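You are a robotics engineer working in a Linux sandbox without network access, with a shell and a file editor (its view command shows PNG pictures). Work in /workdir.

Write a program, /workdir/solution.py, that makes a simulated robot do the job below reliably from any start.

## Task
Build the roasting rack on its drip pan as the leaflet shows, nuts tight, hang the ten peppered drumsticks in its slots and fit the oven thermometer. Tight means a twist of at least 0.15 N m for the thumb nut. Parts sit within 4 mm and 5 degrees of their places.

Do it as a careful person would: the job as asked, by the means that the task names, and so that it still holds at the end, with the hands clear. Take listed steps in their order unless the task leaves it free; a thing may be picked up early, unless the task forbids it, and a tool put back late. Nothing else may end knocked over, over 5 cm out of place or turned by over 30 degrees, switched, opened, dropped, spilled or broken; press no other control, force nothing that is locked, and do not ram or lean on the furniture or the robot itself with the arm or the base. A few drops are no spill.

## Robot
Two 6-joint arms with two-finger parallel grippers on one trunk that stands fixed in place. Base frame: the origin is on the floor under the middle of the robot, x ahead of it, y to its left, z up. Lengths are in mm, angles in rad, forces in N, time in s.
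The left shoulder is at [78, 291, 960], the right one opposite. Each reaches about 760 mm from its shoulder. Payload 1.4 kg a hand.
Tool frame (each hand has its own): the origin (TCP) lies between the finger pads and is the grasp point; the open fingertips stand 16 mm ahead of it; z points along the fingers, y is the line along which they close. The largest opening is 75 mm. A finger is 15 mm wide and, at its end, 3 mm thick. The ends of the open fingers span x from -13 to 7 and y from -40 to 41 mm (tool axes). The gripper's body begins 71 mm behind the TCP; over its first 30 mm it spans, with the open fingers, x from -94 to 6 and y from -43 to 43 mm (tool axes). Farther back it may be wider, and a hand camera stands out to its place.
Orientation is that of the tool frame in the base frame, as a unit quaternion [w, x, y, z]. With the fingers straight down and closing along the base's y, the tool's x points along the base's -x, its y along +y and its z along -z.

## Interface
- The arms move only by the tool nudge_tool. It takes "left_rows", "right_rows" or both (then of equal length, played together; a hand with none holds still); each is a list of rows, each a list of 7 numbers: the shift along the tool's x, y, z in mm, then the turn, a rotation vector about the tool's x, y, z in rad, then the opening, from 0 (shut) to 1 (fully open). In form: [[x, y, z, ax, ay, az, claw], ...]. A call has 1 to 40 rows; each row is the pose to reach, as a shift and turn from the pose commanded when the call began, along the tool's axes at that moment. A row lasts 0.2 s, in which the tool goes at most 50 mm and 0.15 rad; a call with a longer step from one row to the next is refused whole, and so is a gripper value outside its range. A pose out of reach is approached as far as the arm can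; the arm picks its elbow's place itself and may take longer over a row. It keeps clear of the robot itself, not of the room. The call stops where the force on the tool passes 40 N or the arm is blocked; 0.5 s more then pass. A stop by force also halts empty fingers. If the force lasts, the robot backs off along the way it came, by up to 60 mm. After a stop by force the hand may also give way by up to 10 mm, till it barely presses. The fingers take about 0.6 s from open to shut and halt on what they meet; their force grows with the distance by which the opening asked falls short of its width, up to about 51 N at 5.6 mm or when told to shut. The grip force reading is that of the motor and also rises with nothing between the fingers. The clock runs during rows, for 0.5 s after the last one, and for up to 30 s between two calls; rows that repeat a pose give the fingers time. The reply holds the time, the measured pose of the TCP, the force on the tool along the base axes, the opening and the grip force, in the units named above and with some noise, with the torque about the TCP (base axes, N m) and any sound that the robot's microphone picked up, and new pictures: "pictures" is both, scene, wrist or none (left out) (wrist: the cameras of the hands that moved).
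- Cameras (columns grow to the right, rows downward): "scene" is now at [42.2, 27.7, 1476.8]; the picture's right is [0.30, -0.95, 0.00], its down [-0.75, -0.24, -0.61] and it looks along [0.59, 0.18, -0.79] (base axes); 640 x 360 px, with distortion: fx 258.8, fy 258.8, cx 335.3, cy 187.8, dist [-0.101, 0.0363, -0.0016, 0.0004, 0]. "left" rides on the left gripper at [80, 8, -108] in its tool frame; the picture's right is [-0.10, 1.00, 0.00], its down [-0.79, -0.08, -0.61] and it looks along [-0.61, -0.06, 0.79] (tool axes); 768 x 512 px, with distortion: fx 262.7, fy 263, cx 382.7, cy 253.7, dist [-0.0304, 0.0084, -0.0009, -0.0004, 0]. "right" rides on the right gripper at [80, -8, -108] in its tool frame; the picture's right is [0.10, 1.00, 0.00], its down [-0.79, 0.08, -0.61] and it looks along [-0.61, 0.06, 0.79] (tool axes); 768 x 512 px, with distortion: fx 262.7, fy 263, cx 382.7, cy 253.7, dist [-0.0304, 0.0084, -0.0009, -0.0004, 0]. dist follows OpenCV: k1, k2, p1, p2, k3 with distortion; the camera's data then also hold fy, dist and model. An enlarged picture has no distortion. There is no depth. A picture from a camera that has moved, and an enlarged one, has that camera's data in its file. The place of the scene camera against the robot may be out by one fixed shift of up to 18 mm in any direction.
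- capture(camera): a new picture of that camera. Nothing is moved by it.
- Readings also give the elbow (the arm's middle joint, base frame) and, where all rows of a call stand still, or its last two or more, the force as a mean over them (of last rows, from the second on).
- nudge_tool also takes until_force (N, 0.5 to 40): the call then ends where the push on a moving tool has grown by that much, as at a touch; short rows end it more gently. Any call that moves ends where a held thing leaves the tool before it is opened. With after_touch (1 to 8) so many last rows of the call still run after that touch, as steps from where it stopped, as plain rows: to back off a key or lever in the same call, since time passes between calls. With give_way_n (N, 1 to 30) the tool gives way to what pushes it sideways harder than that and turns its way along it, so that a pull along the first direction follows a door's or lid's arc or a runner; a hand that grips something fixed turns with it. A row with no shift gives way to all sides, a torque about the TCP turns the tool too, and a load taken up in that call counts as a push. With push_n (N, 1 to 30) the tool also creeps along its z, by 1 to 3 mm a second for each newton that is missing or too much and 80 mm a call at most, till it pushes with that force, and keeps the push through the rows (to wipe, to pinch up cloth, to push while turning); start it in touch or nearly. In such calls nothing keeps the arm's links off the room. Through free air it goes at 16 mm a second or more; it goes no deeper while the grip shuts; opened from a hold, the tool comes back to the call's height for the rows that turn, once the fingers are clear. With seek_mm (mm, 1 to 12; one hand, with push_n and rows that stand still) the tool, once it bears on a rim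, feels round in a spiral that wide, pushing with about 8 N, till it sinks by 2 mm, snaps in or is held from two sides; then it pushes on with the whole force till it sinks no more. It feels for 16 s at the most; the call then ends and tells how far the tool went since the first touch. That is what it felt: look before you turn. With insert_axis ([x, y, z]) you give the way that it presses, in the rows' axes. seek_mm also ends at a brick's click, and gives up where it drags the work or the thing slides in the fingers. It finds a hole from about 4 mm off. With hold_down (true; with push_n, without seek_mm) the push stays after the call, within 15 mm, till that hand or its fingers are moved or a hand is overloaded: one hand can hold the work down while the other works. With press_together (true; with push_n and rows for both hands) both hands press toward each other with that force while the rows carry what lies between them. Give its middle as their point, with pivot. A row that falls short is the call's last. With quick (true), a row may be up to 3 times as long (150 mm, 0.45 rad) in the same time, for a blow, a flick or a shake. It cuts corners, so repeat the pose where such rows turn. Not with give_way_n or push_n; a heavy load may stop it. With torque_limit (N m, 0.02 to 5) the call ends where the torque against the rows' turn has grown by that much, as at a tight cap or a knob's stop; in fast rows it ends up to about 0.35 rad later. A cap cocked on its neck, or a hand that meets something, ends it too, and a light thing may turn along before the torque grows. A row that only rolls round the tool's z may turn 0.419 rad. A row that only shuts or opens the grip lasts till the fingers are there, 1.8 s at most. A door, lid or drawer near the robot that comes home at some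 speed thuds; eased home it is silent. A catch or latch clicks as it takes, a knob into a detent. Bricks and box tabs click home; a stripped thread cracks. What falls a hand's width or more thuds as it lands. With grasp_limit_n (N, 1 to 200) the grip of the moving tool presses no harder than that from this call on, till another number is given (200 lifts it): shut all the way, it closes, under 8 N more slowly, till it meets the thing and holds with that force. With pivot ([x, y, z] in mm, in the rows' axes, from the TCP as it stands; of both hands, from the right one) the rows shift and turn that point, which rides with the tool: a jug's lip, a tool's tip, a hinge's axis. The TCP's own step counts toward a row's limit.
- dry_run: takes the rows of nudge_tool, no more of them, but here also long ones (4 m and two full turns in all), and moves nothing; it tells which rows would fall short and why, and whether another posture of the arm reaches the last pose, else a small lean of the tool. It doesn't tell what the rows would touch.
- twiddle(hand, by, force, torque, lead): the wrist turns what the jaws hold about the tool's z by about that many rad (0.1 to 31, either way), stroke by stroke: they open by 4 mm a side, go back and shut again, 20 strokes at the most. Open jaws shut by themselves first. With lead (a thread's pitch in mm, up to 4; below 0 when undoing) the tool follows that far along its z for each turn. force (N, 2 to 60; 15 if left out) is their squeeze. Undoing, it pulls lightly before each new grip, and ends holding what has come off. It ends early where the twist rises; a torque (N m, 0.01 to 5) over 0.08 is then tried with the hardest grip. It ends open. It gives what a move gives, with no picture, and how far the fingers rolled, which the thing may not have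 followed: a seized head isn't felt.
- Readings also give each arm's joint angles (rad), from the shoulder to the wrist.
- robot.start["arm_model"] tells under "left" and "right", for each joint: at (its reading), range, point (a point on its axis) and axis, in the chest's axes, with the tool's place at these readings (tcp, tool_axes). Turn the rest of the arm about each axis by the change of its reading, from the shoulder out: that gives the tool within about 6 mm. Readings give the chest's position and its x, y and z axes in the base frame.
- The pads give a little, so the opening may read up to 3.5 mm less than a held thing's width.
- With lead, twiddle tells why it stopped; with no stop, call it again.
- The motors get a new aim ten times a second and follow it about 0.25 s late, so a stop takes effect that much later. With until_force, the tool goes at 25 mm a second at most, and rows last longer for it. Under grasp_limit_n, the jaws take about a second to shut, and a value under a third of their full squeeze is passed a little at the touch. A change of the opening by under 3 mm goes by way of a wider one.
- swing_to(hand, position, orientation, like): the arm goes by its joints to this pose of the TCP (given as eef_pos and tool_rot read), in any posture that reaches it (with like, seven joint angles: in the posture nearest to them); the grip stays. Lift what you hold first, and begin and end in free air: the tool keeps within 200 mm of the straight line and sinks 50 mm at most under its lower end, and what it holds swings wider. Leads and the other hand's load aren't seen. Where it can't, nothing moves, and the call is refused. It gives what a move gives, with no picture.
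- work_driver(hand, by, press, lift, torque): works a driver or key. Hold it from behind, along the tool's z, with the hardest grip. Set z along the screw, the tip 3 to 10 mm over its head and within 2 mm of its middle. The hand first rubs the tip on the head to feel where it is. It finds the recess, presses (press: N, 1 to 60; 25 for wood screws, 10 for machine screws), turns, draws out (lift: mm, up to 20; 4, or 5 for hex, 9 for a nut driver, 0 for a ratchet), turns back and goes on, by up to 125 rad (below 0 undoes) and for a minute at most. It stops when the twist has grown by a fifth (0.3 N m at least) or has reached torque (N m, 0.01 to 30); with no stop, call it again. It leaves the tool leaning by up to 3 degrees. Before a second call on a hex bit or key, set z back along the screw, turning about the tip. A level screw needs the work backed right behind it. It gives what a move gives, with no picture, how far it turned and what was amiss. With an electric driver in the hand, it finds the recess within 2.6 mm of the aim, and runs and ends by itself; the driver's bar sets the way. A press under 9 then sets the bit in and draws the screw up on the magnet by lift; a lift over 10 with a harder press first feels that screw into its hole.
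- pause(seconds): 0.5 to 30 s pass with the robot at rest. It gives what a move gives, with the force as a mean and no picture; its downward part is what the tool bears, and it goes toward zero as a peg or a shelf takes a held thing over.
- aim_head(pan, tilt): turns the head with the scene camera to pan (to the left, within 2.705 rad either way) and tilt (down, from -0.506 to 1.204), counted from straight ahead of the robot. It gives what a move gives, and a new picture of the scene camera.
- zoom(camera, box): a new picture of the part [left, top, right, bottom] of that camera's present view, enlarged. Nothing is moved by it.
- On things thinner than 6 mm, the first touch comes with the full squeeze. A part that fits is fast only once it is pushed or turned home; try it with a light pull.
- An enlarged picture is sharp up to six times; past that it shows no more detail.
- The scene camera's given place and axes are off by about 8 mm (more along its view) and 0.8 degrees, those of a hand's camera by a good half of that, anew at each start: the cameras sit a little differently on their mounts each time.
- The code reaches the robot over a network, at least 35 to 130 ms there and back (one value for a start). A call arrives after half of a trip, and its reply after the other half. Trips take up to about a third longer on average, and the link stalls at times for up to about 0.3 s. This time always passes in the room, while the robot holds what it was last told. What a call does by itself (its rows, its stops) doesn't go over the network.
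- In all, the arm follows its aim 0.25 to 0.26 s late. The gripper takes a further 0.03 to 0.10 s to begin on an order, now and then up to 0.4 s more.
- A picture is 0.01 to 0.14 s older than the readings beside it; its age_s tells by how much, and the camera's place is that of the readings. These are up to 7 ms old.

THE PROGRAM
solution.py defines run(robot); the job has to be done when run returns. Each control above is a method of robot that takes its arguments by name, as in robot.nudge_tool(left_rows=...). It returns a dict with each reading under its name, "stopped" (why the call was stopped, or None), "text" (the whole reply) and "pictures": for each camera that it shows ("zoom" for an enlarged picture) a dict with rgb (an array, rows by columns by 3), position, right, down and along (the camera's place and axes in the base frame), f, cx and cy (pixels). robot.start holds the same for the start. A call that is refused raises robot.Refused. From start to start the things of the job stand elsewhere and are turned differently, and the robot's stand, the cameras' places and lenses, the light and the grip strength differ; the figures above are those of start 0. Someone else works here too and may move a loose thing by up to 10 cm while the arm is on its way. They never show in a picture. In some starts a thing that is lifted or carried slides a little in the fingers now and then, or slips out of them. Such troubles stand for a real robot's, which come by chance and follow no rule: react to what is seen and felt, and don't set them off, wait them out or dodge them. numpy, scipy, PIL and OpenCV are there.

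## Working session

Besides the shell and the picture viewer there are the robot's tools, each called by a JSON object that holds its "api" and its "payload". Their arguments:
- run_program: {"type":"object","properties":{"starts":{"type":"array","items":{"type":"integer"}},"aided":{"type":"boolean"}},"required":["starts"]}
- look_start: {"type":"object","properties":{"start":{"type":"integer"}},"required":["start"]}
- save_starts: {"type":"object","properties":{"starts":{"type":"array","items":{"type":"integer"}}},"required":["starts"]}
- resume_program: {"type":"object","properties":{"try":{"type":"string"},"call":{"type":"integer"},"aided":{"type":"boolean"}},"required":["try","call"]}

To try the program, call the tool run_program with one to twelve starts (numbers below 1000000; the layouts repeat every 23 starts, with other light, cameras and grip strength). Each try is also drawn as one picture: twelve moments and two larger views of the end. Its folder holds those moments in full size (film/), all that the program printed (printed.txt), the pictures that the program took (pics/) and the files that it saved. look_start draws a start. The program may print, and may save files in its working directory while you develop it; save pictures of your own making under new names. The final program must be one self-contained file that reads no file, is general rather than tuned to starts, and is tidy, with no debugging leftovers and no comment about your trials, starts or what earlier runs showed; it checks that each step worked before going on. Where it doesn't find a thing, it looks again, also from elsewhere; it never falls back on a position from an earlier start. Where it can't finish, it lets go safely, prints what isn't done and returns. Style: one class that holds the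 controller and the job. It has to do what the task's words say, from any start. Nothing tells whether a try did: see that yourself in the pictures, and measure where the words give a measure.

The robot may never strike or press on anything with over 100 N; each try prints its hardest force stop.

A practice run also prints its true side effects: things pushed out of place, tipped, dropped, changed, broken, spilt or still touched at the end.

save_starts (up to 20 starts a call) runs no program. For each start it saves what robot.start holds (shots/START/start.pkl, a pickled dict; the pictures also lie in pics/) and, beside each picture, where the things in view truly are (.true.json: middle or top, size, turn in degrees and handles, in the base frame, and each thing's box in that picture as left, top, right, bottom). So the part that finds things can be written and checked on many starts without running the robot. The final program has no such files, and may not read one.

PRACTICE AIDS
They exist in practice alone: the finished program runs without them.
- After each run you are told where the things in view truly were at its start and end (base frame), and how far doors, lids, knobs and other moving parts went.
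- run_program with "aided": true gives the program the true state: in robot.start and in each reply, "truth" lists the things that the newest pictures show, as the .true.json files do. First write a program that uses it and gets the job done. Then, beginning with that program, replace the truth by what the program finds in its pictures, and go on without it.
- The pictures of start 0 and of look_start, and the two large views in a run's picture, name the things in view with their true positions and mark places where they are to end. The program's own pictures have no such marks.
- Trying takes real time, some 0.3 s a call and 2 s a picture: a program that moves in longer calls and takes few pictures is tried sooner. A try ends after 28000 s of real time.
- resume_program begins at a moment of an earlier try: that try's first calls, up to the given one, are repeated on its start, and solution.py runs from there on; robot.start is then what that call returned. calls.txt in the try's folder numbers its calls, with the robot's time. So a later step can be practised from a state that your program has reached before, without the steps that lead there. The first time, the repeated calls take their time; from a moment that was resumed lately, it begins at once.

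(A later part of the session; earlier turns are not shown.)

```bash
cd /workdir/src; sed -n 1,250p g_handle.py
```

```text
    # Handling

    def backed_off(self, tools, distance):
        """Tool poses drawn back, half along the fingers and half upward."""
        return shifted(tools, distance * unit(UP - tools[..., :3, 2]))

    def standing_off(self, hand, tool):
        """The tool pose drawn back so far that the hand is well clear of everything, if it can be."""
        tools = self.backed_off(tool, np.array([[50], [65], [80], [95]]))
        joints, gaps = self.solve(hand, tools), np.full(len(tools), -np.inf)
        reached = self.margin(hand, joints) > 0.04
        if reached.any():
            gaps[reached] = self.clearance(hand, joints[reached], self.boxes(), self.arms[hand].opening)
        return tools[np.argmax(np.minimum(gaps, 14))]

    def awkwardness(self, tools):
        """The camera has to look down on the work, and level jaws are best."""
        return 30 * np.maximum(tools[..., 2, :3] @ CAMERA_AXIS + 0.4, 0) ** 2 + 2 * np.abs(tools[..., 2, 1])

    def hold_costs(self, kind, poses, skip=(), rise=32, taking=False):
        """For each pose of a part, and each hold of either hand: the cost of that hold, and the tool's pose."""
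        holds = kind.holds
        alike = poses[:, None] @ frame(axes=spin(2, np.arange(kind.alike) * 2 * np.pi / kind.alike))
        tools = alike[:, None] @ (holds.takes if taking else holds.tools)[:, None]
        widths = np.broadcast_to(holds.widths[:, None], tools.shape[:3])
        likely = (tools[..., 2, 2] < -0.1) & (np.abs(tools[..., 2, 1]) < 0.72) & np.isfinite(holds.costs)[:, None]
        boxes, results = self.boxes(skip=skip), []
        for hand in HANDS:
            costs = np.full(tools.shape[:3], np.inf)
            for k, width in zip(*grid(np.arange(len(poses)), np.unique(holds.widths))):
                chosen = likely[k] & (widths[k] == width)
                if chosen.any():
                    some = tools[k, chosen]
                    ways = np.stack([shifted(some, 2 * (width < 5) * UP), shifted(some, rise * UP), self.backed_off(some, 50)], 1)
                    hidden = sum(~in_sight(middle_of(kind, poses[k]), placed(self.backed_off(some, back), [CAMERA_PLACE])[:, 0], boxes)
                                 for back in (50, 80))
                    strain = self.strain(hand, ways, boxes, width + JAW_ROOM, spare=0.012 if taking else 0.07)
                    costs[k, chosen] = strain + self.awkwardness(some) + kind.roll_cost * np.abs(some[:, 2, 1]) + (3 if taking else 1.5) * hidden
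            best = costs.argmin(2)
            results.append((costs.min(2) + holds.costs / 2, np.take_along_axis(tools, best[..., None, None, None], 2)[:, :, 0]))
        return [np.concatenate(each, 1) for each in zip(*results)]

    def slot_strain(self, hand, tools, goal, skip=()):
        ways = np.stack([shifted(tools, 7 * UP), shifted(tools, (0, 60 * np.sign(goal[1, 3]), 9)), self.backed_off(tools, 50)], 1)
        return self.strain(hand, ways, self.boxes(skip=skip), 28 + JAW_ROOM) + self.awkwardness(tools)

    def slot_costs(self, goal, skip):
        """The same for a drumstick in its slot. It swings in the fingers, so every hold leads to the hand's best pose."""
        heading, lean = grid(np.arange(0, 360, 7.5) * DEG, np.arange(0, 80, 10) * DEG)
        tools = knuckle_holds(knuckle_of(goal), heading, lean)
        costs = np.array([self.slot_strain(hand, tools, goal, skip) for hand in HANDS]) + 3 * np.abs(np.cos(heading))
        count = len(DRUMSTICK.holds.costs)
        return np.repeat(costs.min(1), count)[None], np.repeat(tools[costs.argmin(1)], count, 0)[None]

    def straightened(self, hand, goal, tool):
        """A tool pose at a slot, turned from this one, as far as there is room, till the held drumstick hangs straight."""
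        self.check_hold(hand)
        righting, shares = np.cross((tool @ self.arms[hand].hold)[:3, 2], UP), np.linspace(0, 1, 9)
        tools = np.array([self.carrying(hand, goal, nudged(tool, np.r_[0, 0, 0, share * righting])) for share in shares])
        return tools[np.argmin(self.slot_strain(hand, tools, goal) + (righting @ righting) * ((1 - shares) / 0.035) ** 2)]

    def stops(self, kind, goal):
        """Poses in which a part can be set down, away from a goal."""
        if kind is LEG:
            return np.array([socket for socket in SOCKETS if np.linalg.norm(socket - goal) > 10
                             and not self.occupant(LEG, socket) and not self.occupant(LEG, socket, fitted=False)])
        if kind not in (NUT, THERMOMETER):
            return ()
        spots = np.vstack([self.ground((-120, -520), (121, -519), 30), self.ground((-120, -390), (121, 391), 30)])
        spots = spots[spots[:, 2] < PAN_FLOOR]
        spots = spots[distances(spots + 12 * UP, self.boxes(skip=("ground", "robot"))) > (40 if kind is NUT else 70)]
        for spot, gap in [(goal[:3, 3], 170)] + [(spot, 55) for _, spot in self.vain_spots]:
            spots = spots[np.linalg.norm(spots - spot, axis=1) > gap]
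        chosen = []
        for hand, out in zip(*grid(HANDS, (260, 360, 460))) if len(spots) else ():
            reach = np.linalg.norm(spots[:, :2] - self.shoulder(hand)[:2, 3], axis=1)
            chosen.append(np.argmin(np.abs(reach - out) + 0.15 * np.abs(spots[:, 1]) + 500 * (spots[:, 1] * MIRROR[hand] > 0)))
        poses = [posed(kind, spot + height * UP, spin(2, heading * DEG) @ spin(1, tilt * DEG))
                 for spot in spots[sorted(set(chosen))] for tilt, height, headings in kind.rests[:3]
                 for heading in range(0, 360, 30 if tilt % 180 else 360)]
        return np.array(poses + [frame((x, 0, PLATE_TOP)) for x in (-100, -55, 55) if kind is NUT and self.plate_boxes()])

    def next_move(self, kind, goal):
        """The first move that takes a part to a goal.

        Where no one hold serves well all the way, the part is set down at stops and taken anew."""
        astray = self.occupant(kind, goal, fitted=False)
        parts, skip = ([astray], (astray,)) if astray else (self.known(kind), ())
        if not parts:
            raise Trouble("no %s is in sight" % kind.name)
        taking, tools = map(np.concatenate, zip(*(self.hold_costs(kind, part.pose[None], (part,), taking=True) for part in parts)))
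        if kind is DRUMSTICK:
            (onward,), (ends,) = self.slot_costs(goal, skip)
            taking += [[20.0 * (part.pose[1, 3] * goal[1, 3] < 0)] for part in parts]
            if astray:
                taking, tools = self.slot_costs(shifted(astray.pose, 3 * UP), skip)
        else:
            (onward,), (ends,) = self.hold_costs(kind, goal[None], skip, kind.depth + 14)
            onward += kind.end_on_cost * np.tile(end_on(kind, inverse(kind.holds.tools)), 2)
        places, final = np.repeat(goal[None], len(onward), 0), np.tile((kind is not DRUMSTICK) | (kind.holds.heights == KNUCKLE), 2)
        stops = self.stops(kind, goal)
        if len(stops) and taking.min() + onward.min() + 2 * REGRASP_COST < (taking + onward).min():
            costs, halts = self.hold_costs(kind, stops, rise=45 if kind is LEG else 32)
            # A part that is set down a step or two off its resting tilt settles by itself.
            runs, offsets = np.arange(len(onward)).reshape(-1, 36), np.array([0] if kind is LEG else [0, 1, -1, 2, -2])
            steps, askew = np.array([np.roll(runs, offset, 1).ravel() for offset in offsets]), 3 * offsets[:, None] ** 2
            for _ in range(3):
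                setting = costs[:, steps] + askew + (costs + onward).min(1)[:, None, None] + REGRASP_COST
                stop, step = np.divmod(setting.reshape(-1, len(onward)).argmin(0), len(offsets))
                better = np.flatnonzero(setting.min((0, 1)) < onward)
                onward[better], places[better], final[better] = setting.min((0, 1))[better], stops[stop[better]], False
                ends[better] = halts[stop[better], steps[step[better], better]]
        which, best = divmod(np.argmin(taking + onward), len(onward))
        if taking[which, best] + onward[best] == np.inf:
            return self.clearing_move(parts)
        return planned(parts[which], best, tools[which, best], ends[best], places[best], final[best])

    def move_aside(self, part, place):
        """A move that takes a small loose part away from a place, if there is one."""
        stops = self.stops(part.kind, place)
        if len(stops):
            (taking,), (tools,) = self.hold_costs(part.kind, part.pose[None], (part,), taking=True)
            costs, halts = self.hold_costs(part.kind, stops)
            stop, best = divmod(np.argmin(costs + taking), len(taking))
            if costs[stop, best] + taking[best] < np.inf:
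                return planned(part, best, tools[best], halts[stop, best], stops[stop], False)
        return None

    def clearing_move(self, blocked):
        """A move that takes a small loose part out of the way of one of these parts."""
        for part in blocked:
            for other in self.known(THERMOMETER) + self.known(NUT):
                near = other is not part and np.linalg.norm(middle_of(other.kind, other.pose) - part.pose[:3, 3]) < 140
                move = near and self.move_aside(other, part.pose)
                if move:
                    return move
        for part in blocked:
            self.give_up(part)
        raise Trouble("no %s is within reach" % blocked[0].kind.name)

    def lift_way(self, move, pose):
        """Tool poses that lift a part off its pose. A drumstick is drawn up over its thick end till it hangs,
        with the hand leaning a little less than it will at the slot."""
        hand, kind, tool = move.hand, move.part.kind, self.tool(move.hand)
        if kind is not DRUMSTICK or pose[2, 2] > 0.7:
            return self.upward(hand, tool, kind.lift)
        knuckle = knuckle_of(pose)
        inward, outward = unit((self.shoulder(hand)[:3, 3] - knuckle) * [1, 1, 0]), unit(pose[:3, 2] * [-1, -1, 0])
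        pull, aside, lean = grid((0, 30, 60, 90), np.arange(-30, 31, 15) * DEG, np.arange(-10, 60, 10) * DEG)
        ends = knuckle_holds(knuckle + 75 * outward + 162 * UP + pull[:, None] * inward, heading_of(tool) + aside, lean)
        changes = np.array([difference(end, tool) for end in ends])
        ways = np.array([[nudged(tool, change * share ** np.array([1.6, 1.6, 1, 1, 1, 1])) for share in np.linspace(0, 1, 17)]
                         for change in changes])
        costs = self.strain(hand, ways[:, 4::2], self.boxes(), 28, least=0.5)
        costs += pull / 40 + 2 * np.abs(aside) + 4 * np.abs(lean + 0.12 - lean_of(move.end))
        if costs.min() == np.inf:
            raise Trouble("there is no room to lift a drumstick")
        return ways[costs.argmin()]

    def reach_for(self, move):
        """Brings the open fingers round a part as planned; False if it turns out to lie elsewhere."""
        hand, part, kind = move.hand, move.part, move.part.kind
        arm, before = self.arms[hand], part.pose
        self.park(but=hand)
        arm.opening = move.width + JAW_ROOM
        self.travel(hand, self.standing_off(hand, move.tool))
        if not self.close_look(hand, part):
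            return False
        grip = frame(move.height * UP)
        shift, (old, new) = (part.pose @ grip - before @ grip)[:3, 3], (before[:3, 2], part.pose[:3, 2])
        if np.linalg.norm(shift) > 10 or old @ new < np.cos(9 * DEG):
            return False
        yaw = np.cross(old, new)[2] if abs(old[2]) < 0.9 else difference(part.pose, before)[5] * (kind.alike < 8)
        tool = nudged(move.tool, np.r_[shift * [1, 1, 1 if kind is NUT else 0.5], 0, 0, yaw])
        if move.width < 5 and new[2] < -0.9:
            # A stem that stands on end is taken as deep between the fingers as the arm's reach allows.
            depth = (inverse(tool) @ part.pose @ grip)[2, 3]
            tool = self.reachable(hand, tool @ frame(np.linspace(0, max(0, depth - 7), 7)[:, None] * UP))[-1]
        self.slide(hand, self.backed_off(tool, 8), step=12)
        self.settle(hand, tool, 1.5)
        if move.width < 5 and (part.pose @ grip)[2, 3] < MAT_TOP + 10:
            # For a thin part that lies this low, the fingers go right down to the ground, half shut.
            self.set_jaws(hand, move.width + 7)
            self.slide(hand, shifted(tool, -4 * UP), step=2, learn=0)
        return True

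    def pick_up(self, move):
        """Grips and lifts the part between the fingers."""
        hand, part, kind = move.hand, move.part, move.part.kind
        arm, grip = self.arms[hand], frame(move.height * UP)
        width = self.set_jaws(hand, 0, kind.squeeze)
        if not -4.5 < width - move.width < 3 or width < 0.4:
            self.forget([part] if width < 0.3 * move.width else [])
            raise Trouble("the fingers shut to %.1f mm on a %s" % (width, kind.name))
        # The pads centre the part and square it up.
        hold = inverse(self.tool(hand)) @ part.pose @ grip
        hold[1, 3] = 0
        squared = hold[1, :3] * (np.abs(hold[1, :3]) > 0.7 if kind is LEG or abs(hold[1, 2]) > 0.7 else [1, 1, 0])
        arm.hold = nudged(hold, np.r_[0, 0, 0, np.cross(hold[:3, :3] @ squared, [0, 1, 0])]) @ inverse(grip)
        arm.source, part.pose = part.pose, None
        try:
            arm.lifted = self.lift_way(move, arm.source)
        except Trouble:
            part.pose = arm.source
            raise
        arm.part, arm.grip_width = part, width
        self.follow(hand, self.solve(hand, arm.lifted))
        self.check_grip(hand)

    def draw_aside(self, move):
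        """Draws a drumstick that cannot be taken by its knuckle along the mat, by its thick end, to where it can."""
        hand, part, arm = move.hand, move.part, self.arms[move.hand]
        length, heading = grid((70, 120), np.arange(0, 360, 30) * DEG)
        ways = np.linspace(0, 1, 7)[1:, None] * (length[:, None] * spin(2, heading)[:, :, 0])[:, None]
        tool, balls = self.tool(hand), part_balls(DRUMSTICK, part.pose)
        costs = self.strain(hand, shifted(tool, ways[:, ::-1]), self.boxes(skip=(part,)), move.width + JAW_ROOM, least=0.5, spare=0.012)
        costs += self.hold_costs(DRUMSTICK, shifted(part.pose, ways[:, -1]), (part,), taking=True)[0].min(1)
        swept = ways[:, :, None] + balls[:, :3]
        costs[(distances(swept, self.boxes(skip=("ground", part))) - balls[:, 3]).min((1, 2)) < 8] = np.inf
        costs[(np.abs(swept[:, -1, :, :2]) > MAT_HALF).any((1, 2))] += 30
        if costs.min() == np.inf:
            raise Trouble("there is no room to draw a drumstick aside")
        self.set_jaws(hand, 0, DRUMSTICK.squeeze)
        self.forget([part])
        # It may turn between jaws that are aslant, which stops the arm as if it had been lost.
        for _ in range(4):
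            arm.grip_width = arm.width
            with suppress(Trouble):
                self.slide(hand, shifted(tool, ways[costs.argmin(), -1] + 2 * UP), step=10, learn=0)
            if arm.grip_width < np.inf:
                break
        self.draw_back(hand)
        self.find((DRUMSTICK,))

    def check_grip(self, hand):
        arm = self.arms[hand]
        if arm.width < 0.6 * arm.grip_width:
            kind = arm.part.kind
            self.forget([arm.part])
            arm.part, self.obstacles["fallen back"] = None, part_boxes(kind, arm.source)
            raise Trouble("a %s slipped out of the fingers" % kind.name)

    def carrying(self, hand, place, tool):
        """The tool pose, near this one, that puts the held part at a place."""
        arm = self.arms[hand]
        if arm.part.kind is DRUMSTICK:
            return shifted(tool, knuckle_of(place) - knuckle_of(tool @ arm.hold))
        sector = 2 * np.pi / arm.part.kind.alike
        about = (inverse(place) @ tool @ arm.hold)[:2, :2]
```

```bash
cd /workdir/src; sed -n 250,480p g_handle.py
```

```text
        about = (inverse(place) @ tool @ arm.hold)[:2, :2]
        about = np.arctan2(about[1, 0] - about[0, 1], about[0, 0] + about[1, 1])
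        about = about if sector < 0.5 else np.round(about / sector) * sector
        return place @ frame(axes=spin(2, about)) @ inverse(arm.hold)

    def let_go(self, hand, pose, fitted=False):
        """Opens the fingers, with the arm's push taken off first, and draws the hand back. Returns the part."""
        arm = self.arms[hand]
        self.slide(hand, self.tool(hand), learn=0)
        part, arm.part = arm.part, None
        part.pose, part.fitted = pose, fitted
        self.draw_back(hand)
        return part

    def draw_back(self, hand):
        arm = self.arms[hand]
        if arm.opening == 0:
            self.set_jaws(hand, arm.width + JAW_ROOM, 200)
        tool = self.tool(hand)
        length = np.linalg.norm(self.standing_off(hand, tool) - tool)
        way = self.backed_off(tool, np.r_[0, 4, np.arange(14, length, 14), length][:, None])
        self.follow(hand, self.solve(hand, self.reachable(hand, way)))

    def set_down(self, hand, tool, place):
        self.travel(hand, shifted(tool, 25 * UP))
        self.check_grip(hand)
        self.look(hand)
        self.slide(hand, shifted(tool, -3 * UP), step=4, learn=0)
        self.let_go(hand, place)

    def hovering(self, hand, place, tool, variety):
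        """A tool pose from which the held part and its place show side by side."""
        kind, tool = self.arms[hand].part.kind, self.carrying(hand, place, tool)
        inward, across = -unit(place[:3, 3] * [1, 1, 0]), unit(tool[:3, 1] * [1, 1, 0])
        aside = np.copysign(26, across @ inward) * across + 20 * (inward - across * (across @ inward))
        share, gap = grid((0, 0.5, 1) if kind is LEG else (0,), np.linspace(8, kind.hover, 6))
        tools = shifted(tool, share[:, None] * aside + (kind.depth + gap[:, None]) * UP)
        joints = self.solve(hand, tools)
        free = self.margin(hand, joints) > 0.03
        free[free] = self.clearance(hand, joints[free], self.boxes(), self.arms[hand].width) > 3
        return tools[np.argmax(free * (gap + 30 * share + variety * self.random.random(len(gap))))]

    def sink(self, hand, tool, depth):
        """From just over the mouth, lowers the held part as long as it gives way. If it is stopped early, it is lifted out again."""
        arm = self.arms[hand]
        place = tool @ arm.hold
        levels = [depth + 4, *np.linspace(depth - 7, -6, int(depth / 22) + 2)]
        for start, end, step, lag in zip(levels, levels[1:], (2.5, 5, 5, 5, 5), (3.6, 9, 9, 9, 9)):
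            self.plumb(hand, tool, start, end, step)
            self.check_grip(hand)
            height = (self.held(hand) - place)[2, 3]
            if height > end + lag:
                break
        sunk = height < min(depth / 2, 13)
        if sunk and arm.part.kind is NUT:
            self.check_hold(hand)
            *aside, height = (self.held(hand) - place)[:3, 3]
            sunk = height < 0.6 * depth and np.hypot(*aside) < 3.2
        if not sunk:
            self.plumb(hand, tool, end, depth + 7, 7)
        return sunk

    def mate(self, hand, place, tool):
        """Lowers the held part into or over its place; where it is stopped at the mouth, it is lifted and tried elsewhere."""
        arm, kind, misses = self.arms[hand], self.arms[hand].part.kind, []
        for attempt in range(kind.tries):
            self.travel(hand, self.hovering(hand, place, tool, 20 * attempt))
            tip = arm.hold[:3, 3]
            view = self.check_hold(hand)
            misses = misses if np.linalg.norm(arm.hold[:3, 3] - tip) < 2 else []
            seat = self.sight_mouth(hand, view, place)
            over = shifted(self.carrying(hand, seat, tool), (kind.depth + 9) * UP)
            way = self.upward(hand, over, max(0, (self.held(hand) - over @ arm.hold)[2, 3]))
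            self.glide(hand, way[-1])
            self.follow(hand, self.solve(hand, way[::-1]), learn=0)
            for _ in range(4):
                guess = best_guess(self.random, seat[:3, 3] - view.pose[:3, 3], np.zeros((1, 3)), misses)
                tool = self.carrying(hand, nudged(seat, guess), tool)
                self.settle(hand, shifted(tool, (kind.depth + 4) * UP), 0.6, [arm.hold[:3, 3]], height=0.25)
                offset = (self.held(hand) - shifted(seat, (kind.depth + 4) * UP))[:3, 3]
                if np.linalg.norm(offset - guess[:3]) > 6:
                    break
                misses.append([offset[:2]])
                if self.sink(hand, tool, kind.depth):
                    return
            self.follow(hand, self.solve(hand, self.upward(hand, self.tool(hand), 0.7 * kind.hover)), learn=0)
        raise Trouble("a %s does not go into its place" % kind.name)

    def bring(self, kind, goal):
        """Picks up a part with a hold that serves at the goal; returns the hand and the tool's pose there."""
        for _ in range(10):
            move = self.next_move(kind, goal)
            if not self.reach_for(move):
                continue
            if move.part.kind is DRUMSTICK and not move.final:
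                self.draw_aside(move)
                continue
            self.pick_up(move)
            if move.final:
                return move.hand, move.end
            if move.part.kind is LEG:
                self.mate(move.hand, move.place, move.end)
                self.let_go(move.hand, move.place)
            else:
                self.set_down(move.hand, move.end, move.place)
        raise Trouble("a %s cannot be got into a hold that serves" % kind.name)

    def put_back(self, hand):
        """Returns the held part to where it was taken from."""
        arm = self.arms[hand]
        self.check_grip(hand)
        if arm.part.kind is LEG and arm.source[2, 2] > 0.9:
            self.mate(hand, arm.source, arm.lifted[0])
        else:
            self.glide(hand, arm.lifted[-1])
            self.follow(hand, self.solve(hand, arm.lifted[::-1]), learn=0)
        self.let_go(hand, arm.source)

    def recover(self):
        """Gets both hands empty and clear of the work."""
        for hand, arm in self.arms.items():
            arm.spurned.append(arm.aim)
            for _ in range(2):
                with suppress(*self.troubles):
                    if arm.part is not None:
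                        self.put_back(hand)
            if arm.part is not None:
                self.forget([arm.part])
                arm.part = None
            with suppress(*self.troubles):
                if arm.opening == 0 or self.clearance(hand, self.joints(hand), self.boxes(), arm.width) < 10:
                    self.draw_back(hand)
        with suppress(*self.troubles):
            self.park()
            if "pan" in self.obstacles and "unexplored" not in self.obstacles:
                self.survey(RACK)
        self.obstacles.pop("fallen back", None)

    # Screwing

    def stroke_plan(self, nut, seat):
        """The hand, its lean and the two headings of the longest clockwise stroke round a nut on its stud."""
        plans = []
        for hand, lean in zip(*grid(HANDS, np.arange(0, 70, 10) * DEG)):
            way = seat[:3, 3] - self.shoulder(hand)[:3, 3]
            headings = np.arctan2(way[1], way[0]) + np.arange(93, -94, -3) * DEG
            ways = shifted(nut_holds(seat, headings, lean)[:, None], np.array([[4], [12]]) * UP)
            free = np.isfinite(self.strain(hand, ways, self.boxes(skip=(nut,)), NUT_OPENING, least=3))
            free &= self.margin(hand, self.solve(hand, ways)).min(1) > 0.12
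            plans += [Record(hand=str(hand), seat=seat, drift=np.zeros(3), lean=lean, step=0.24 if lean else 0.4,
                             first=headings[start], last=headings[end - 1])
                      for start, end in np.flatnonzero(np.diff(np.r_[0, free, 0])).reshape(-1, 2) if end > start + 5]
        if not plans:
            raise Trouble("no hand can turn a nut")
        return max(plans, key=lambda plan: plan.first - plan.last - 0.8 * plan.lean)

    def go_round(self, plan, start, end, step, **options):
        """Swings the tool round a nut from one heading to another."""
        headings = start + (end - start) * eased(int(abs(end - start) / step) + 1)
        self.follow(plan.hand, self.solve(plan.hand, nut_holds(shifted(plan.seat, plan.drift), headings, plan.lean)), **options)

    def follow_nut(self, plan, nut, angle):
        """After a stroke by this angle: counts it, and takes the middle of the strokes toward where the nut has drawn the hand."""
        if not 18 < self.arms[plan.hand].width < 28:
            raise Trouble("the fingers miss a nut")
        nut.pose = shifted(nut.pose, (0.08 - angle) / (2 * np.pi) * THREAD_PITCH * UP)
        drawn = placed(self.tool(plan.hand), [(-2, 0, 9)])[0] - plan.seat[:3, 3]
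        plan.drift = np.clip(plan.drift + 0.4 * (drawn - plan.drift) * [1, 1, 0], -4, 4)

    def swing_back(self, plan):
        here = plan.first + (heading_of(self.tool(plan.hand)) - plan.first + 1.5 * np.pi) % (2 * np.pi) - 1.5 * np.pi
        self.go_round(plan, here, plan.first, plan.step, quick=True, opening=NUT_OPENING, grasp_limit_n=200)

    def run_down(self, plan, nut):
        """Turns a nut down till it is nearly seated, in quick strokes with a grip that would slip on a seated one."""
        while True:
            angle = min(plan.first - plan.last, (nut.pose[2, 3] - PLATE_TOP - LAST_THREAD) / THREAD_PITCH * 2 * np.pi)
            if angle < 0.25:
                return
            try:
                self.go_round(plan, plan.first, plan.first - angle, plan.step, learn=0, quick=True, opening=0, grasp_limit_n=RUNNING_SQUEEZE)
            except Trouble:
                return self.swing_back(plan)
            self.follow_nut(plan, nut, angle)
            self.swing_back(plan)

    def test_stroke(self, plan, nut, idle=None):
        """A slow stroke, which gives the twist read at each of its steps.

        Without the twists of an idle stroke it is idle itself; with them it grips, and ends once the nut resists."""
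        hand, twists = plan.hand, []
        headings = np.linspace(plan.first, max(plan.last, plan.first - 1.3), 4)
        self.settle(hand, nut_holds(shifted(plan.seat, plan.drift), plan.first, plan.lean), 1.5, tries=2)
        if idle is not None:
            self.set_jaws(hand, 0, TESTING_SQUEEZE)
        for k, (start, end) in enumerate(zip(headings, headings[1:])):
            self.go_round(plan, start, end, 0.13, learn=0)
            twists.append(self.arms[hand].torque[2])
            if idle is not None and twists[k] > idle[k] + TIGHT_TWIST:
                break
        if idle is not None:
            self.follow_nut(plan, nut, plan.first - end)
        self.swing_back(plan)
        return np.array(twists)

    def tighten(self, nut, seat):
        """Runs a nut down its stud, and turns it on until, twice in a row, it resists a twist well over the one asked for."""
        plan = self.stroke_plan(nut, seat)
        hand, start = plan.hand, nut_holds(seat, plan.first, plan.lean)
        self.park(but=hand)
        self.arms[hand].opening = NUT_OPENING
        self.travel(hand, self.backed_off(start, 32))
        self.look(hand)
        self.slide(hand, shifted(start, 6 * UP), step=8)
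        idle, resisted = self.test_stroke(plan, nut), 0
        while resisted < 2 and nut.pose[2, 3] > PLATE_TOP - 2 * THREAD_PITCH:
            if not resisted:
                self.run_down(plan, nut)
            twists = self.test_stroke(plan, nut, idle)
            resisted = resisted + 1 if twists[-1] > idle[len(twists) - 1] + TIGHT_TWIST else 0
        nut.pose, nut.tight = seat, resisted == 2
        self.draw_back(hand)
        height = self.confirm(nut, seat).pose[2, 3] - PLATE_TOP
        if height > 3 or not nut.tight:
            # A nut that is still high and turns freely has not caught the thread, and is put on anew.
            nut.pose, nut.fitted, nut.tight = shifted(seat, height * UP), nut.tight or height < 4.5, False
            raise Trouble("a nut does not come tight")
```

```bash
cd /workdir/src; cat d_arm.py
```

```text
class Trouble(Exception):
    """A step that did not work."""


class RackBuilder:
    def __init__(self, robot):
        self.robot, self.troubles = robot, (Trouble, robot.Refused)
        self.random = np.random.default_rng(1)
        self.site = self.mat = self.leaflet = self.head_error = np.eye(4)
        self.gains = {camera: np.ones(3) for camera in HANDS + ("scene",)}
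        self.obstacles = {}
        self.parts, self.vain_spots = [], []
        self.arms = {hand: Record(errors=ERROR_PRIOR[0].copy(), covariance=np.diag(ERROR_PRIOR[1] ** 2),
                                  opening=FULL_OPENING, direction=np.zeros(6), trim=np.zeros((2, 6)), seen_at=None,
                                  in_step=True, aim=np.eye(4), spurned=[], routes=[], part=None, hold=None, grip_width=None,
                                  source=None, lifted=None) for hand in HANDS}
        self.note(robot.start)
        for hand, arm in self.arms.items():
            arm.command = arm.read
            arm.mount = inverse(arm.read) @ camera_pose(robot.start["pictures"][hand])

    # The arms' readings, and where the arms truly are

    def call(self, control, **arguments):
        return self.note(getattr(self.robot, control)(**arguments))

    def note(self, reply):
        for hand, arm in self.arms.items():
            if hand + "_eef_pos" in reply:
                axes = Rotation.from_quat(np.roll(reply[hand + "_tool_rot"], -1)).as_matrix()
                arm.read = frame(reply[hand + "_eef_pos"], axes)
                arm.width = reply[hand + "_gripper_width"]
                arm.force, arm.torque = np.array(reply[hand + "_ft_force"]), np.array(reply[hand + "_wrist_torque"])
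        return reply

    def load(self, hand):
        part = self.arms[hand].part
        return 0.0 if part is None else part.kind.weight

    def held(self, hand, tools=None):
        """The held part's pose, now or at these tool poses."""
        arm = self.arms[hand]
        tools = self.tool(hand) if tools is None else tools
        return hanging(knuckle_of(tools @ arm.hold), tools[..., :3, 1]) if arm.part.kind is DRUMSTICK else tools @ arm.hold

    def motor_joints(self, hand):
        return joints_for(shifted(self.arms[hand].read, -SHOULDER[hand]))

    def lead(self, hand):
        """How far each joint's command is ahead of the joint."""
        return joints_for(shifted(self.arms[hand].command, -SHOULDER[hand])) - self.motor_joints(hand)

    def joint_errors(self, hand, joints, lead, errors=None):
        errors = self.arms[hand].errors if errors is None else errors
        offset, sag, slack, lag, passing = errors[:30].reshape(5, 6)
        torques = gravity_torques(joints, self.load(hand))
        return offset + passing + sag * torques + slack * np.tanh(torques / 0.1) + lag * np.tanh(lead / 0.003)

    def joints(self, hand, errors=None):
        joints = self.motor_joints(hand)
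        return joints + self.joint_errors(hand, joints, self.lead(hand), errors)

    def shoulder(self, hand, errors=None):
        errors = self.arms[hand].errors if errors is None else errors
        return inverse(self.site) @ frame(SHOULDER[hand] + errors[SHOULDER_SHIFT])

    def tool(self, hand, errors=None):
        return self.shoulder(hand, errors) @ link_frames(self.joints(hand, errors))[-1]

    def camera(self, hand, errors=None):
        errors = self.arms[hand].errors if errors is None else errors
        return self.tool(hand, errors) @ nudged(self.arms[hand].mount, errors[MOUNT])

    def solve(self, hand, poses):
        return joints_for(inverse(self.shoulder(hand)) @ poses)

    def margin(self, hand, joints):
        return np.minimum(joint_margin(joints), joint_margin(joints - self.arms[hand].errors[:6]))

    def reachable(self, hand, way):
        """A way from where the tool is, as far as the arm can follow it."""
        margins = self.margin(hand, self.solve(hand, way))
        return way[np.cumprod(margins >= min(0.02, margins[0])).astype(bool)]

    def upward(self, hand, tool, height):
        """The way straight up from a tool pose, by this much if the arm can."""
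        return self.reachable(hand, shifted(tool, np.linspace(0, height, int(height / 8) + 2)[:, None] * UP))

    # Planning

    def boxes(self, skip=()):
        """The things around, without the fixtures of these names and without these parts."""
        boxes = [each for name, group in self.obstacles.items() if name not in skip for each in group]
        for part in self.parts:
            if part.pose is not None and not any(part is other for other in skip):
                boxes += part_boxes(part.kind, part.pose)
        return boxes

    def clearance(self, hand, joints, boxes, opening, graded=False):
        """For each set of joint angles: the least gap between the boxes and the arm with its load.

        Graded, the load is left out, and a gap counts for less the farther it is from the fingertips."""
        frames, part = self.shoulder(hand) @ np.array(link_frames(joints)), self.arms[hand].part
        groups = [(frames[link], balls) for link, balls in ARM_BALLS + ((6, gripper_balls(hand, opening)),)]
        if part is not None and not graded:
            groups.append((self.held(hand, frames[6]), part_balls(part.kind, np.eye(4))))
        centres = np.concatenate([placed(poses, balls[:, :3]) for poses, balls in groups], -2)
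        gaps = distances(centres, boxes) - np.concatenate([balls[:, 3] for _, balls in groups])
        if graded:
            gaps /= 1 + np.minimum(np.linalg.norm(centres - placed(frames[6], [(0, 0, 12)]), axis=-1), 200) / 70
        return gaps.min(-1)

    def strain(self, hand, ways, boxes, opening, least=2.0, spare=0.07):
        """How tight each way, a stack of tool poses, is for the arm; infinite where it cannot be taken.

        A way that begins near a pose at which the arm has just met with trouble counts as tighter."""
        joints = self.solve(hand, ways)
        margin = self.margin(hand, joints).min(-1)
        room = np.where(margin > spare, 8.0, -1)
        for k in range(ways.shape[1]):
            left = np.flatnonzero(room > least)
            for some in np.array_split(left, len(left) // 500 + 1) if len(left) else ():
                room[some] = np.minimum(room[some], self.clearance(hand, joints[some, k], boxes, opening, graded=True))
        awkward = 0.25 * np.abs(joints[:, 0, 4:]).sum(1) + 2 * np.exp(-np.maximum(margin, 0) / 0.12) + 25 * (margin < 0.07)
        for pose in self.arms[hand].spurned:
            awkward += 4 * np.exp(-((((ways[:, 0] - pose) / [0.4, 0.4, 0.4, 150]) ** 2).sum((1, 2))))
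        return np.where(room > least, 6 / np.maximum(room, 0.5) + awkward, np.inf)

    def route(self, hand, goal, gaps=(16, 6, 6, 3)):
        """Corner points, as joint angles, of a way to the goal that keeps the first of these gaps with which one is found."""
        lever = np.array([450, 450, 400, 250, 170, 110])
        ends = np.array([self.joints(hand), goal])
        around = self.boxes(), max(self.arms[hand].opening, self.arms[hand].width)
        tightness = self.clearance(hand, ends, *around) - 1.5

        def free(joints):
            away = np.linalg.norm((joints[:, None] - ends) * lever, axis=2)
            return self.clearance(hand, joints, *around) > np.minimum(gaps[0], (tightness + gaps[0] / 270 * away).min(1))

        def passable(a, b):
            return free(np.linspace(a, b, int(np.linalg.norm((b - a) * lever) / 18) + 3)).all()

        if passable(*ends):
            return ends
        scatter = self.random.normal(size=(400, 6)) * self.random.choice([40, 80, 160], (400, 1)) / lever
        nodes = ends[0] + (ends[1] - ends[0]) * np.clip(self.random.uniform(-0.4, 1.4, (400, 1)), 0, 1) + scatter
        tools = link_frames(np.linspace(*ends, 5))[-1]
        back, out, up = (each[:, None] for each in grid((0, 50), (0, 70), (25, 50, 90, 130, 170, 220)))
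        lifted = shifted(tools[:, None], up * UP - back * tools[:, None, :3, 2] + out * np.array([1, 0, 0]))
        nodes = np.vstack([joints_for(lifted.reshape(-1, 4, 4)), nodes, *self.arms[hand].routes[-4:]])
        nodes = nodes[self.margin(hand, nodes) > 0.07]
        nodes = np.vstack([ends, nodes[free(nodes)]])
        lengths = np.linalg.norm((nodes[:, None] - nodes) * lever, axis=2) + 40
        checked = set()
        for _ in range(400):
            previous = dijkstra(lengths, indices=1, return_predecessors=True)[1]
            way = [0]
            while way[-1] > 1 or len(way) == 1:
                way.append(previous[way[-1]])
            if way[-1] != 1:
                break
            for a, b in zip(way, way[1:]):
                if (a, b) not in checked and not passable(nodes[a], nodes[b]):
                    lengths[a, b] = lengths[b, a] = np.inf
                    break
                checked.add((a, b))
            else:
                return nodes[way]
        if len(gaps) > 1:
            return self.route(hand, goal, gaps[1:])
        raise Trouble("no free way for the %s arm" % hand)

    # Moving

    def send(self, hand, commands, **options):
        """Plays commanded tool poses, given in the base frame."""
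        arm = self.arms[hand]
        limit = np.array([48, 0.145]) * (3 if options.get("quick") else 1)
        poses = [arm.command]
        for pose in commands:
            step = np.linalg.norm(difference(pose, poses[-1]).reshape(2, 3), axis=1)
            poses.extend(between(poses[-1], pose, int((step / limit).max()) + 1))
        poses = np.array(poses[1:])
        while len(poses):
            relative = inverse(arm.command) @ poses[:40]
            turns = turn_of(relative[:, :3, :3])
            count = np.argmax(np.r_[np.linalg.norm(turns, axis=1) > 2.8, True])
            rows = np.c_[relative[:, :3, 3], turns, np.full(len(turns), arm.opening / FULL_OPENING)][:count]
            reply = self.call("nudge_tool", **{hand + "_rows": rows.tolist()}, **options)
            arm.command, poses = poses[count - 1], poses[count:]
            if reply["stopped"] or "short" in reply["text"]:
                arm.command, arm.in_step = arm.read, False
                if "left the tool" in str(reply["stopped"]):
                    arm.grip_width = np.inf
                raise Trouble("the %s arm was stopped: %s" % (hand, reply["stopped"] or "it cannot get there"))

    def follow(self, hand, path, learn=0.3, opening=None, onward=False, **options):
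        """Goes along true joint angles, leading each joint by its friction and its errors, and learns a share of its miss.

        An opening is set first. Onward, a joint is only turned round where the path itself turns it."""
        arm, load = self.arms[hand], self.load(hand)
        if np.isnan(path).any():
            raise Trouble("a way leaves the %s arm's reach" % hand)
        if not arm.in_step:
            self.get_in_step(hand)
        start = last = path[0] if onward else self.joints(hand)
        directions = []
        for joints in path:
            moving = np.abs(joints - last) > 4e-4
            arm.direction, last = np.where(moving, np.sign(joints - last), arm.direction), np.where(moving, joints, last)
            directions.append(arm.direction)
        directions = np.array(directions)
        motors = path - self.joint_errors(hand, path - arm.errors[:6], directions)
        motors += directions * friction_play(gravity_torques(motors, load)) + load_lead(motors, load)
        motors += np.where(directions > 0, arm.trim[1], arm.trim[0])
        commands = list(shifted(link_frames(motors)[-1], SHOULDER[hand]))
        if opening not in (None, arm.opening):
            arm.opening, commands = opening, [arm.command] + commands
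        self.send(hand, commands, **options)
        if learn and arm.in_step:
            miss = np.clip(path[-1] - self.joints(hand), -0.02, 0.02) * (np.abs(path - start).max(0) > 4e-4)
            arm.trim[(arm.direction > 0).astype(int), np.arange(6)] += learn * miss
            arm.trim = np.clip(arm.trim, -0.03, 0.03)

    def get_in_step(self, hand):
        """After a stop the commanded pose is unknown; this sets it anew."""
        arm = self.arms[hand]
        joints, sign = self.motor_joints(hand), MIRROR[hand]
        like = [sign * joints[0], joints[1], 0, joints[2], joints[3], sign * joints[4] + np.pi / 2, sign * joints[5]]
        pose = arm.read
        try:
            self.call("swing_to", hand=hand, position=pose[:3, 3].tolist(), like=[float(v) for v in like],
                      orientation=np.roll(Rotation.from_matrix(pose[:3, :3]).as_quat(), 1).tolist())
            arm.command, arm.in_step = pose, True
        except self.robot.Refused:
            arm.in_step = False

    def travel(self, hand, goal, pace=1.0):
        """Takes the tool to a pose, or the arm to joint angles, through free air."""
        goal = goal if goal.ndim == 1 else self.solve(hand, goal)
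        if self.margin(hand, goal) < 0.01:
            raise Trouble("a pose is out of the %s arm's reach" % hand)
        self.arms[hand].aim = self.shoulder(hand) @ link_frames(goal)[-1]
        corners, path = self.route(hand, goal), []
        self.arms[hand].routes.append(corners)
        for a, b in zip(corners, corners[1:]):
            tools = link_frames(np.linspace(a, b, 9))[-1]
            steps = np.array([np.linalg.norm(difference(*pair).reshape(2, 3), axis=1) for pair in zip(tools, tools[1:])])
            path.extend(a + (b - a) * eased(int(8 * (steps / [44, 0.13]).max() / pace) + 1)[:, None])
        self.follow(hand, np.array(path + path[-1:]))

    def glide(self, hand, goal):
        """Goes along a straight line if that is free, which keeps the jaws level."""
        joints = self.solve(hand, between(self.tool(hand), goal, 16))
        if self.margin(hand, joints).min() > 0.03 and self.clearance(hand, joints, self.boxes(), self.arms[hand].width).min() > 2:
            self.slide(hand, goal, step=24)
        else:
            self.travel(hand, goal, pace=0.6)

    def slide(self, hand, goal, step=12.0, learn=0.3):
        """Takes the tool along a straight line."""
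        start = self.tool(hand)
        length, angle = np.linalg.norm(difference(goal, start).reshape(2, 3), axis=1)
        path = self.solve(hand, between(start, goal, int(max(length, angle * 300) / step) + 1))
        if self.margin(hand, path)[-1] < 0:
            raise Trouble("a line leaves the %s arm's reach" % hand)
        self.follow(hand, np.vstack([path[0] + 0.7 * (self.joints(hand) - path[0]), path]), learn)

    def settle(self, hand, goal, tolerance, tips=((0, 0, 10),), tries=3, height=1.0):
        """Creeps down to a pose, each joint from one side only, until these points of the tool are where the goal has them."""
        end, above = self.solve(hand, shifted(goal, np.array([[0], [5]]) * UP))
        sides = np.where(np.abs(above - end) < 1e-5, -self.arms[hand].direction, np.sign(above - end))
        path = end + sides * np.maximum(np.abs(above - end), 0.007) * np.r_[1, np.linspace(1, 0, 9)][:, None]
        for _ in range(tries):
            self.follow(hand, path, learn=0.7)
            if np.linalg.norm((placed(goal, tips) - placed(self.tool(hand), tips)) * [1, 1, height], axis=1).max() < tolerance:
                break

    def plumb(self, hand, tool, start, end, step=2.5):
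        """Goes straight down or up from one height over a tool pose to another."""
        heights = np.linspace(start, end, int(abs(end - start) / step) + 2)
        self.follow(hand, self.solve(hand, shifted(tool, heights[:, None] * UP)), learn=0, onward=True)

    def wiggle(self, hand, tool):
        """Eases the push on a part that has stuck, takes it round a level spiral, and pushes toward the tool pose again."""
        angles = np.arange(0, 6 * np.pi, 0.5)
        radii, heights = (np.interp(angles / np.pi, (0, 4, 6), each) for each in ((1, 4.5, 0), (4, 4, -0.5)))
        self.follow(hand, self.solve(hand, shifted(tool, np.c_[radii * np.cos(angles), radii * np.sin(angles), heights])), learn=0)

    def set_jaws(self, hand, opening, force=None):
        """Opens the jaws to a width, or shuts them with a force; returns the width that they reach."""
        arm = self.arms[hand]
        arm.opening = float(np.clip(opening, 0, FULL_OPENING))
        self.send(hand, [arm.command], **({} if force is None else {"grasp_limit_n": force}))
        return arm.width

    def park(self, but=None):
        """Takes the arms out of the way, but for one."""
        for hand in HANDS:
            resting = np.array([-MIRROR[hand] * 1.1, -0.1, 1.55, 1.1, 0, 0])
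            if hand != but and np.abs(self.joints(hand) - resting).max() > 0.15:
                self.travel(hand, resting)
```

```bash
cd /workdir/dev; cat t121.py; cat load.py | head -60; grep -n "def refit" -A32 ../src/c_parts.py; grep -n "def rested" -A14 ../src/c_parts.py; grep -n "def resting_spread" -A8 ../src/c_parts.py; grep -n "^NUT" -A12 ../src/c_parts.py
```

```text
from load import *
v=V('025_start239',1010); print([(n,middle_of(globals()[n.upper()],p).round(),round(p[2,2],2)) for n,p in v.parts if n not in('drumstick','leg')])
import re
run='025_start240'
b=CP(run,'plate')
L=[l for l in open('../runs/'+run+'/log.txt') if 'PICK' in l and ' nut ' in l]
mat=[block((*np.negative(MAT_HALF),700),(*MAT_HALF,MAT_TOP-1),b.mat)]
for n in (829,853,877,939,963,1010,1015,1018):
    l=[x for x in L if int(x[1:].split()[0])<n][-1]
    x,y,z,t,yaw=[float(q) for q in re.search(r'\[\s*(-?[\d.]+)\s+(-?[\d.]+)\s+(-?[\d.]+)\s*\] t(\d+) y(-?\d+)',l).groups()]
    near=V(run,n); pose=posed(NUT,np.array([x,y,z]),spin(2,yaw*DEG)@spin(1,t*DEG)); middle=middle_of(NUT,pose)
    for extra in ([],mat):
        around=b.boxes(skip=UNSEEN+tuple(b.known(NUT)))+extra; rnd=np.random.default_rng(0)
        fits=[refit(near,NUT,pose,resting_spread(NUT),around,rnd)]
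        spots=b.ground(middle-14,middle+14,2)
        fits+=search(near,NUT,spots,rnd,1)
        if extra: fits=[fits[0]]+[fit_part([near],NUT,f.pose,resting_spread(NUT),around) for f in fits[1:]]
        scores=pose_scores(near,edge_field(near.soft,near.scale),NUT,np.array([f.pose for f in fits]),2.5)
        print(n,len(extra),' | '.join('%s t%d h%d sh%.2f sc%.2f'%(middle_of(NUT,f.pose).round(),np.arccos(f.pose[2,2])/DEG,f.hits,f.share,s) for f,s in zip(fits,scores)))
import glob,pickle,sys,json,time
sys.path.insert(0,'/workdir/dev')
from mont import mont
_src=''.join(open(f).read() for f in sorted(glob.glob('/workdir/src/[a-y]_*.py')))
exec(compile(_src,'src','exec'))
np.set_printoptions(precision=2,suppress=True,linewidth=170)
def truth0(s):
    return json.load(open(f'/workdir/shots/{s}/pics/000_scene.true.json'))['things']
def dots(view,X,k=1,col=(0,255,0),im=None,r=6):
    im=cv2.resize(view.image,None,fx=k,fy=k,interpolation=cv2.INTER_CUBIC) if im is None else im
    for u in (project(view,np.asarray(X)[:,:3])+0.5)*k-0.5:
        if np.abs(u).max()<5000: cv2.circle(im,(int(round(u[0]*8)),int(round(u[1]*8))),r,col,-1,cv2.LINE_AA,3)
    return im
class Fake:
    def __init__(s,start): s.start=start; s.next=None
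    def __getattr__(s,n):
        if n.startswith('__'): raise AttributeError(n)
        return lambda **k:s.next
def V(run,n):
    d=pickle.load(open(glob.glob(f'/workdir/runs/{run}/v/{n:04d}.pkl')[0],'rb')); im=np.ascontiguousarray(cv2.imdecode(d['png'],1)[...,::-1])
    v=make_view(dict(rgb=im,f=d['focal'],cx=d['centre'][0]+0.5,cy=d['centre'][1]+0.5),d['pose'],d.get('gains',1.0))
    v.__dict__.update({k:d[k] for k in d if k in('cam','tag','tool','width','t','hold','parts','extra','gains')}); v.n=n
    if d['mask'] is not None: v.mask=cv2.imdecode(d['mask'],0)
    return v
def VS(run,tag=None):
    out=[]
    for f in sorted(glob.glob(f'/workdir/runs/{run}/v/*.pkl')):
        d=pickle.load(open(f,'rb'))
        if tag is None or tag in d['tag']: out.append((int(f[-8:-4]),d['cam'],d['tag'],round(d['focal'])))
    return out
def CP(run,name):
    import base64,zlib
    b=RackBuilder.__new__(RackBuilder); b.__dict__.update(pickle.loads(zlib.decompress(base64.b64decode(open(glob.glob(f'/workdir/runs/{run}/cp_{name}.txt')[0]).read()))))
    for p in getattr(b,'parts',[]): p.kind=globals()[p.kind.upper()]
    return b
def label(v,im=None):
    im=(v.image if im is None else im).copy(); cv2.putText(im,'%d %s'%(v.n,v.tag),(30,22),0,0.7,(0,255,0),2); return im
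def outline_on(v,kind,pose,im,col=(0,255,0),k=1):
    return dots(v,edges_at(pose,kind.outline(placed(inverse(pose),[v.pose[:3,3]])[0],2.5)),k,col,im,r=6)
def drawn(v):
    im=v.image.copy()
    for name,p in v.parts: outline_on(v,globals()[name.upper()],p,im)
    if getattr(v,'hold',None): outline_on(v,globals()[v.hold[0].upper()],v.tool@v.hold[1],im,(0,255,255))
    for name,p in getattr(v,'extra',[]):
        if name.startswith('mouth'):
            k=globals()[name[6:].upper()]; m=shifted(p,k.depth*UP); dots(v,edges_at(m,k.mouth(placed(inverse(m),[v.pose[:3,3]])[0],1.5)),1,(255,0,255),im); continue
        outline_on(v,globals()[name.upper()],p,im,(255,0,255))
    return label(v,im)
def PICS(run):
    import os
    from PIL import Image
    d=f'/workdir/runs/{run}/'; fs=sorted((f for f in os.listdir(d+'pics') if f.endswith('.png') and not f.startswith('000')),key=lambda f:int(f.split('_')[0]))
    calls=[l.split() for l in open(d+'calls.txt') if l.split()[-1] in('aim_head','zoom','capture')]
    assert len(fs)==len(calls),(len(fs),len(calls))
    idx={int(c[0]):f for c,f in zip(calls,fs)}
    def get(n):
        p=json.load(open(d+'pics/'+idx[n][:-4]+'.json')); p['rgb']=np.array(Image.open(d+'pics/'+idx[n]).convert('RGB')); return p
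    return idx,get
354:def refit(view, kind, pose, spread, boxes, random):
355-    """Fits a part that should be near a pose, also if it is some way off."""
356-    fit = fit_part([view], kind, pose, spread, boxes)
357-    for stages in (((2, 3), (0.8, 2), (0.4, 1.2)), ((5, 5), (2, 3), (0.8, 2), (0.4, 1.2))):
358-        if fit.share < 0.85:
359-            changes = np.zeros((1, 6))
360-            for size, blur in stages:
361-                changes = changes[random.integers(len(changes), size=800)] + size * random.multivariate_normal(np.zeros(6), spread, 800)
362-                scores = pose_scores(view, edge_field(view.soft, blur * view.scale), kind, moved_about_middle(kind, pose, changes))
363-                changes = changes[np.argsort(-scores)[:20]]
364-            second = fit_part([view], kind, moved_about_middle(kind, pose, changes[0]), 2 * spread, boxes, (4, 3, 2))
365-            oddness = np.sqrt(changes[0] @ np.linalg.solve(spread, changes[0]))
366-            fit = second if second.share > fit.share + 0.04 + 0.018 * oddness else fit
367-    return fit
368-
369-
370-def fit_in_place(view, kind, pose, boxes, random):
371-    """Fits a part that should be in its place on the rack; the fit also has a score of how plainly it shows."""
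372-    eye, doubt = view.pose[:3, 3], np.array(kind.doubt)
373-
374-    def shown(at):
375-        edges = part_edges(kind, at, eye, 2)
376-        return edges[in_sight(eye, edges[:, :3], boxes) & (edges[:, 2] > PLATE_TOP - 2 if kind.on_top else True)]
377-
378-    edges, shifts = shown(pose), random.uniform(-3, 3, (1500, 3)) * doubt[:3]
379-    if len(edges) < 12:
380-        return Record(pose=pose, score=0)
381-    for blur in (1.4, 0.7):
382-        field = edge_field(view.soft, blur * view.scale)
383-        scores = edge_scores(view, field, edges_at(frame(shifts), edges[::len(edges) // 150 + 1])) - 0.003 * np.linalg.norm(shifts, axis=1)
384-        best = shifts[np.argsort(-scores)[:20]]
385-        shifts = best[random.integers(20, size=400)] + random.normal(size=(400, 3)) * np.minimum(doubt[:3] / 2, 1)
386-    fit = fit_part([view], kind, shifted(pose, best[0]), np.minimum(doubt, 2), boxes, (3, 2, 2))
261:def rested(kind, pose):
262-    """The pose, tilted about its middle to the nearest way of resting."""
263-    tilt = np.arccos(np.clip(pose[2, 2], -1, 1))
264-    nearest = min((rest[0] * DEG for rest in kind.rests), key=lambda rest: abs(rest - tilt))
265-    return moved_about_middle(kind, pose, np.r_[0, 0, 0, (nearest - tilt) * unit(np.cross(UP, pose[:3, 2]))])
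266-
267-
268-def pose_scores(view, field, kind, poses, step=5):
269-    """How well the part, at each of these poses, explains edges in the view."""
270-    eyes = ((view.pose[:3, 3] - poses[:, :3, 3])[:, None] @ poses[:, :3, :3])[:, 0]
271-    sectors = np.round(5 * eyes / np.linalg.norm(eyes, axis=1)[:, None]) @ [1, 16, 256]
272-    scores = np.zeros(len(poses))
273-    for sector in np.unique(sectors):
274-        group = sectors == sector
275-        scores[group] = edge_scores(view, field, edges_at(poses[group], kind.outline(eyes[group].mean(0), step)))
191:def resting_spread(kind):
192-    return np.diag([3.5, 3.5, {"nut": 2.5, "drumstick": 0.5}.get(kind.name, 1), kind.wobble, kind.wobble, 0.07]) ** 2
193-
194-
195-def part_edges(kind, pose, eye, step):
196-    return edges_at(pose, kind.outline(placed(inverse(pose), [eye])[0], step))
197-
198-
199-def part_boxes(kind, pose):
146:NUT = kind_of("nut", count=4, solids=((7.5, (4, 4, 0), 8),),
147-              outline=turned(((0, 7.9), (5.6, 7.9), (5.6, 11.9), (14, 11.9), (14.8, 11)), ((0, 3.25), (0, 7.9), (5.7, 11.9), (14.8, 10.95), (14.8, 3.25))),
148-              middle=10, rests=((0, 10, [0]), (90, 12, range(0, 360, 20)), (180, 5, [0]), (57.5, 12.2, range(0, 360, 15))), wobble=0.04,
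149-              grips=((0, 10, 24, 9, 0), (0, 10, 24, 11.5, 1.2), (0, 10, 24, 14, 3), (0, 7.5, 15, 9, 4, 90), (0, 7.5, 15, 9, 4, -90)),
150-              weight=0.03, match=0.66, depth=6.7, mouth=turned(((-13, 2.85), (-1, 2.85), (0, 2.2)), ((-13, 4), (0, 2.2))),
151-              doubt=(0.7, 0.7, 3, 0.003, 0.003, 0.01))
152-DRUMSTICK = kind_of("drumstick", count=10,
153-                    outline=turned(((-114, 8), (-108, 16.7), (-98, 21.4), (-86, 23.4), (-74, 22.2), (-62, 18.7), (-48, 14), (-34, 9.5),
154-                                    (-22, 7.4), (-8, 6.9), (-1, 7), (0, 11), (3.5, 14.2), (11.7, 14.2), (16, 10.5)),
155-                                   ((-114, 8), (0, 11), (16, 10.5)), 0.855),
156-                    solids=((8, (4, 4, 0), 9), (-20, (0, 0, 16), 7), (-55, (0, 0, 5), 15), (-86, (0, 0, 5), 22)),
157-                    tint=pale, middle=-80, reach=12, tinted=0.5, busy=16, landmark=5,
158-                    rests=((93, 18.5, range(0, 360, 6)), (0, 34, [0])), wobble=0.008,
```

```bash
cd /workdir; ls -d runs/* 2>/dev/null | tail -3; ls | head -50; d=$(ls -d */025*240* 2>/dev/null | head -1); echo $d; cat dev/x11.py | head -120
```

```text
runs/025_start248
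runs/025_start250
runs/025_start251
dev
pics
runs
shots
solution.py
src
start0
runs/025_start240
def experiment(s):
    s.say('layout',s.layout()); s.cap=3100
    fit=s.fit; made=set()
    def fit_with_checkpoints(kind,goal):
        name={'nut':'plate','drumstick':'nuts','thermometer':'hung'}.get(kind.name)
        if name and name not in made: made.add(name); s.__dict__.pop('fit'); s.checkpoint(name); s.fit=fit_with_checkpoints
        fit(kind,goal)
    s.fit=fit_with_checkpoints
    try: s.work()
    finally:
        s.cap=1e9; s.face(RACK); s.say('FINAL',s.true('drum'),s.true('therm'),s.true('nut'),s.true('leg'),s.true('plate')); print([k.name for k,g in STEPS if not s.done(k,g)])
```

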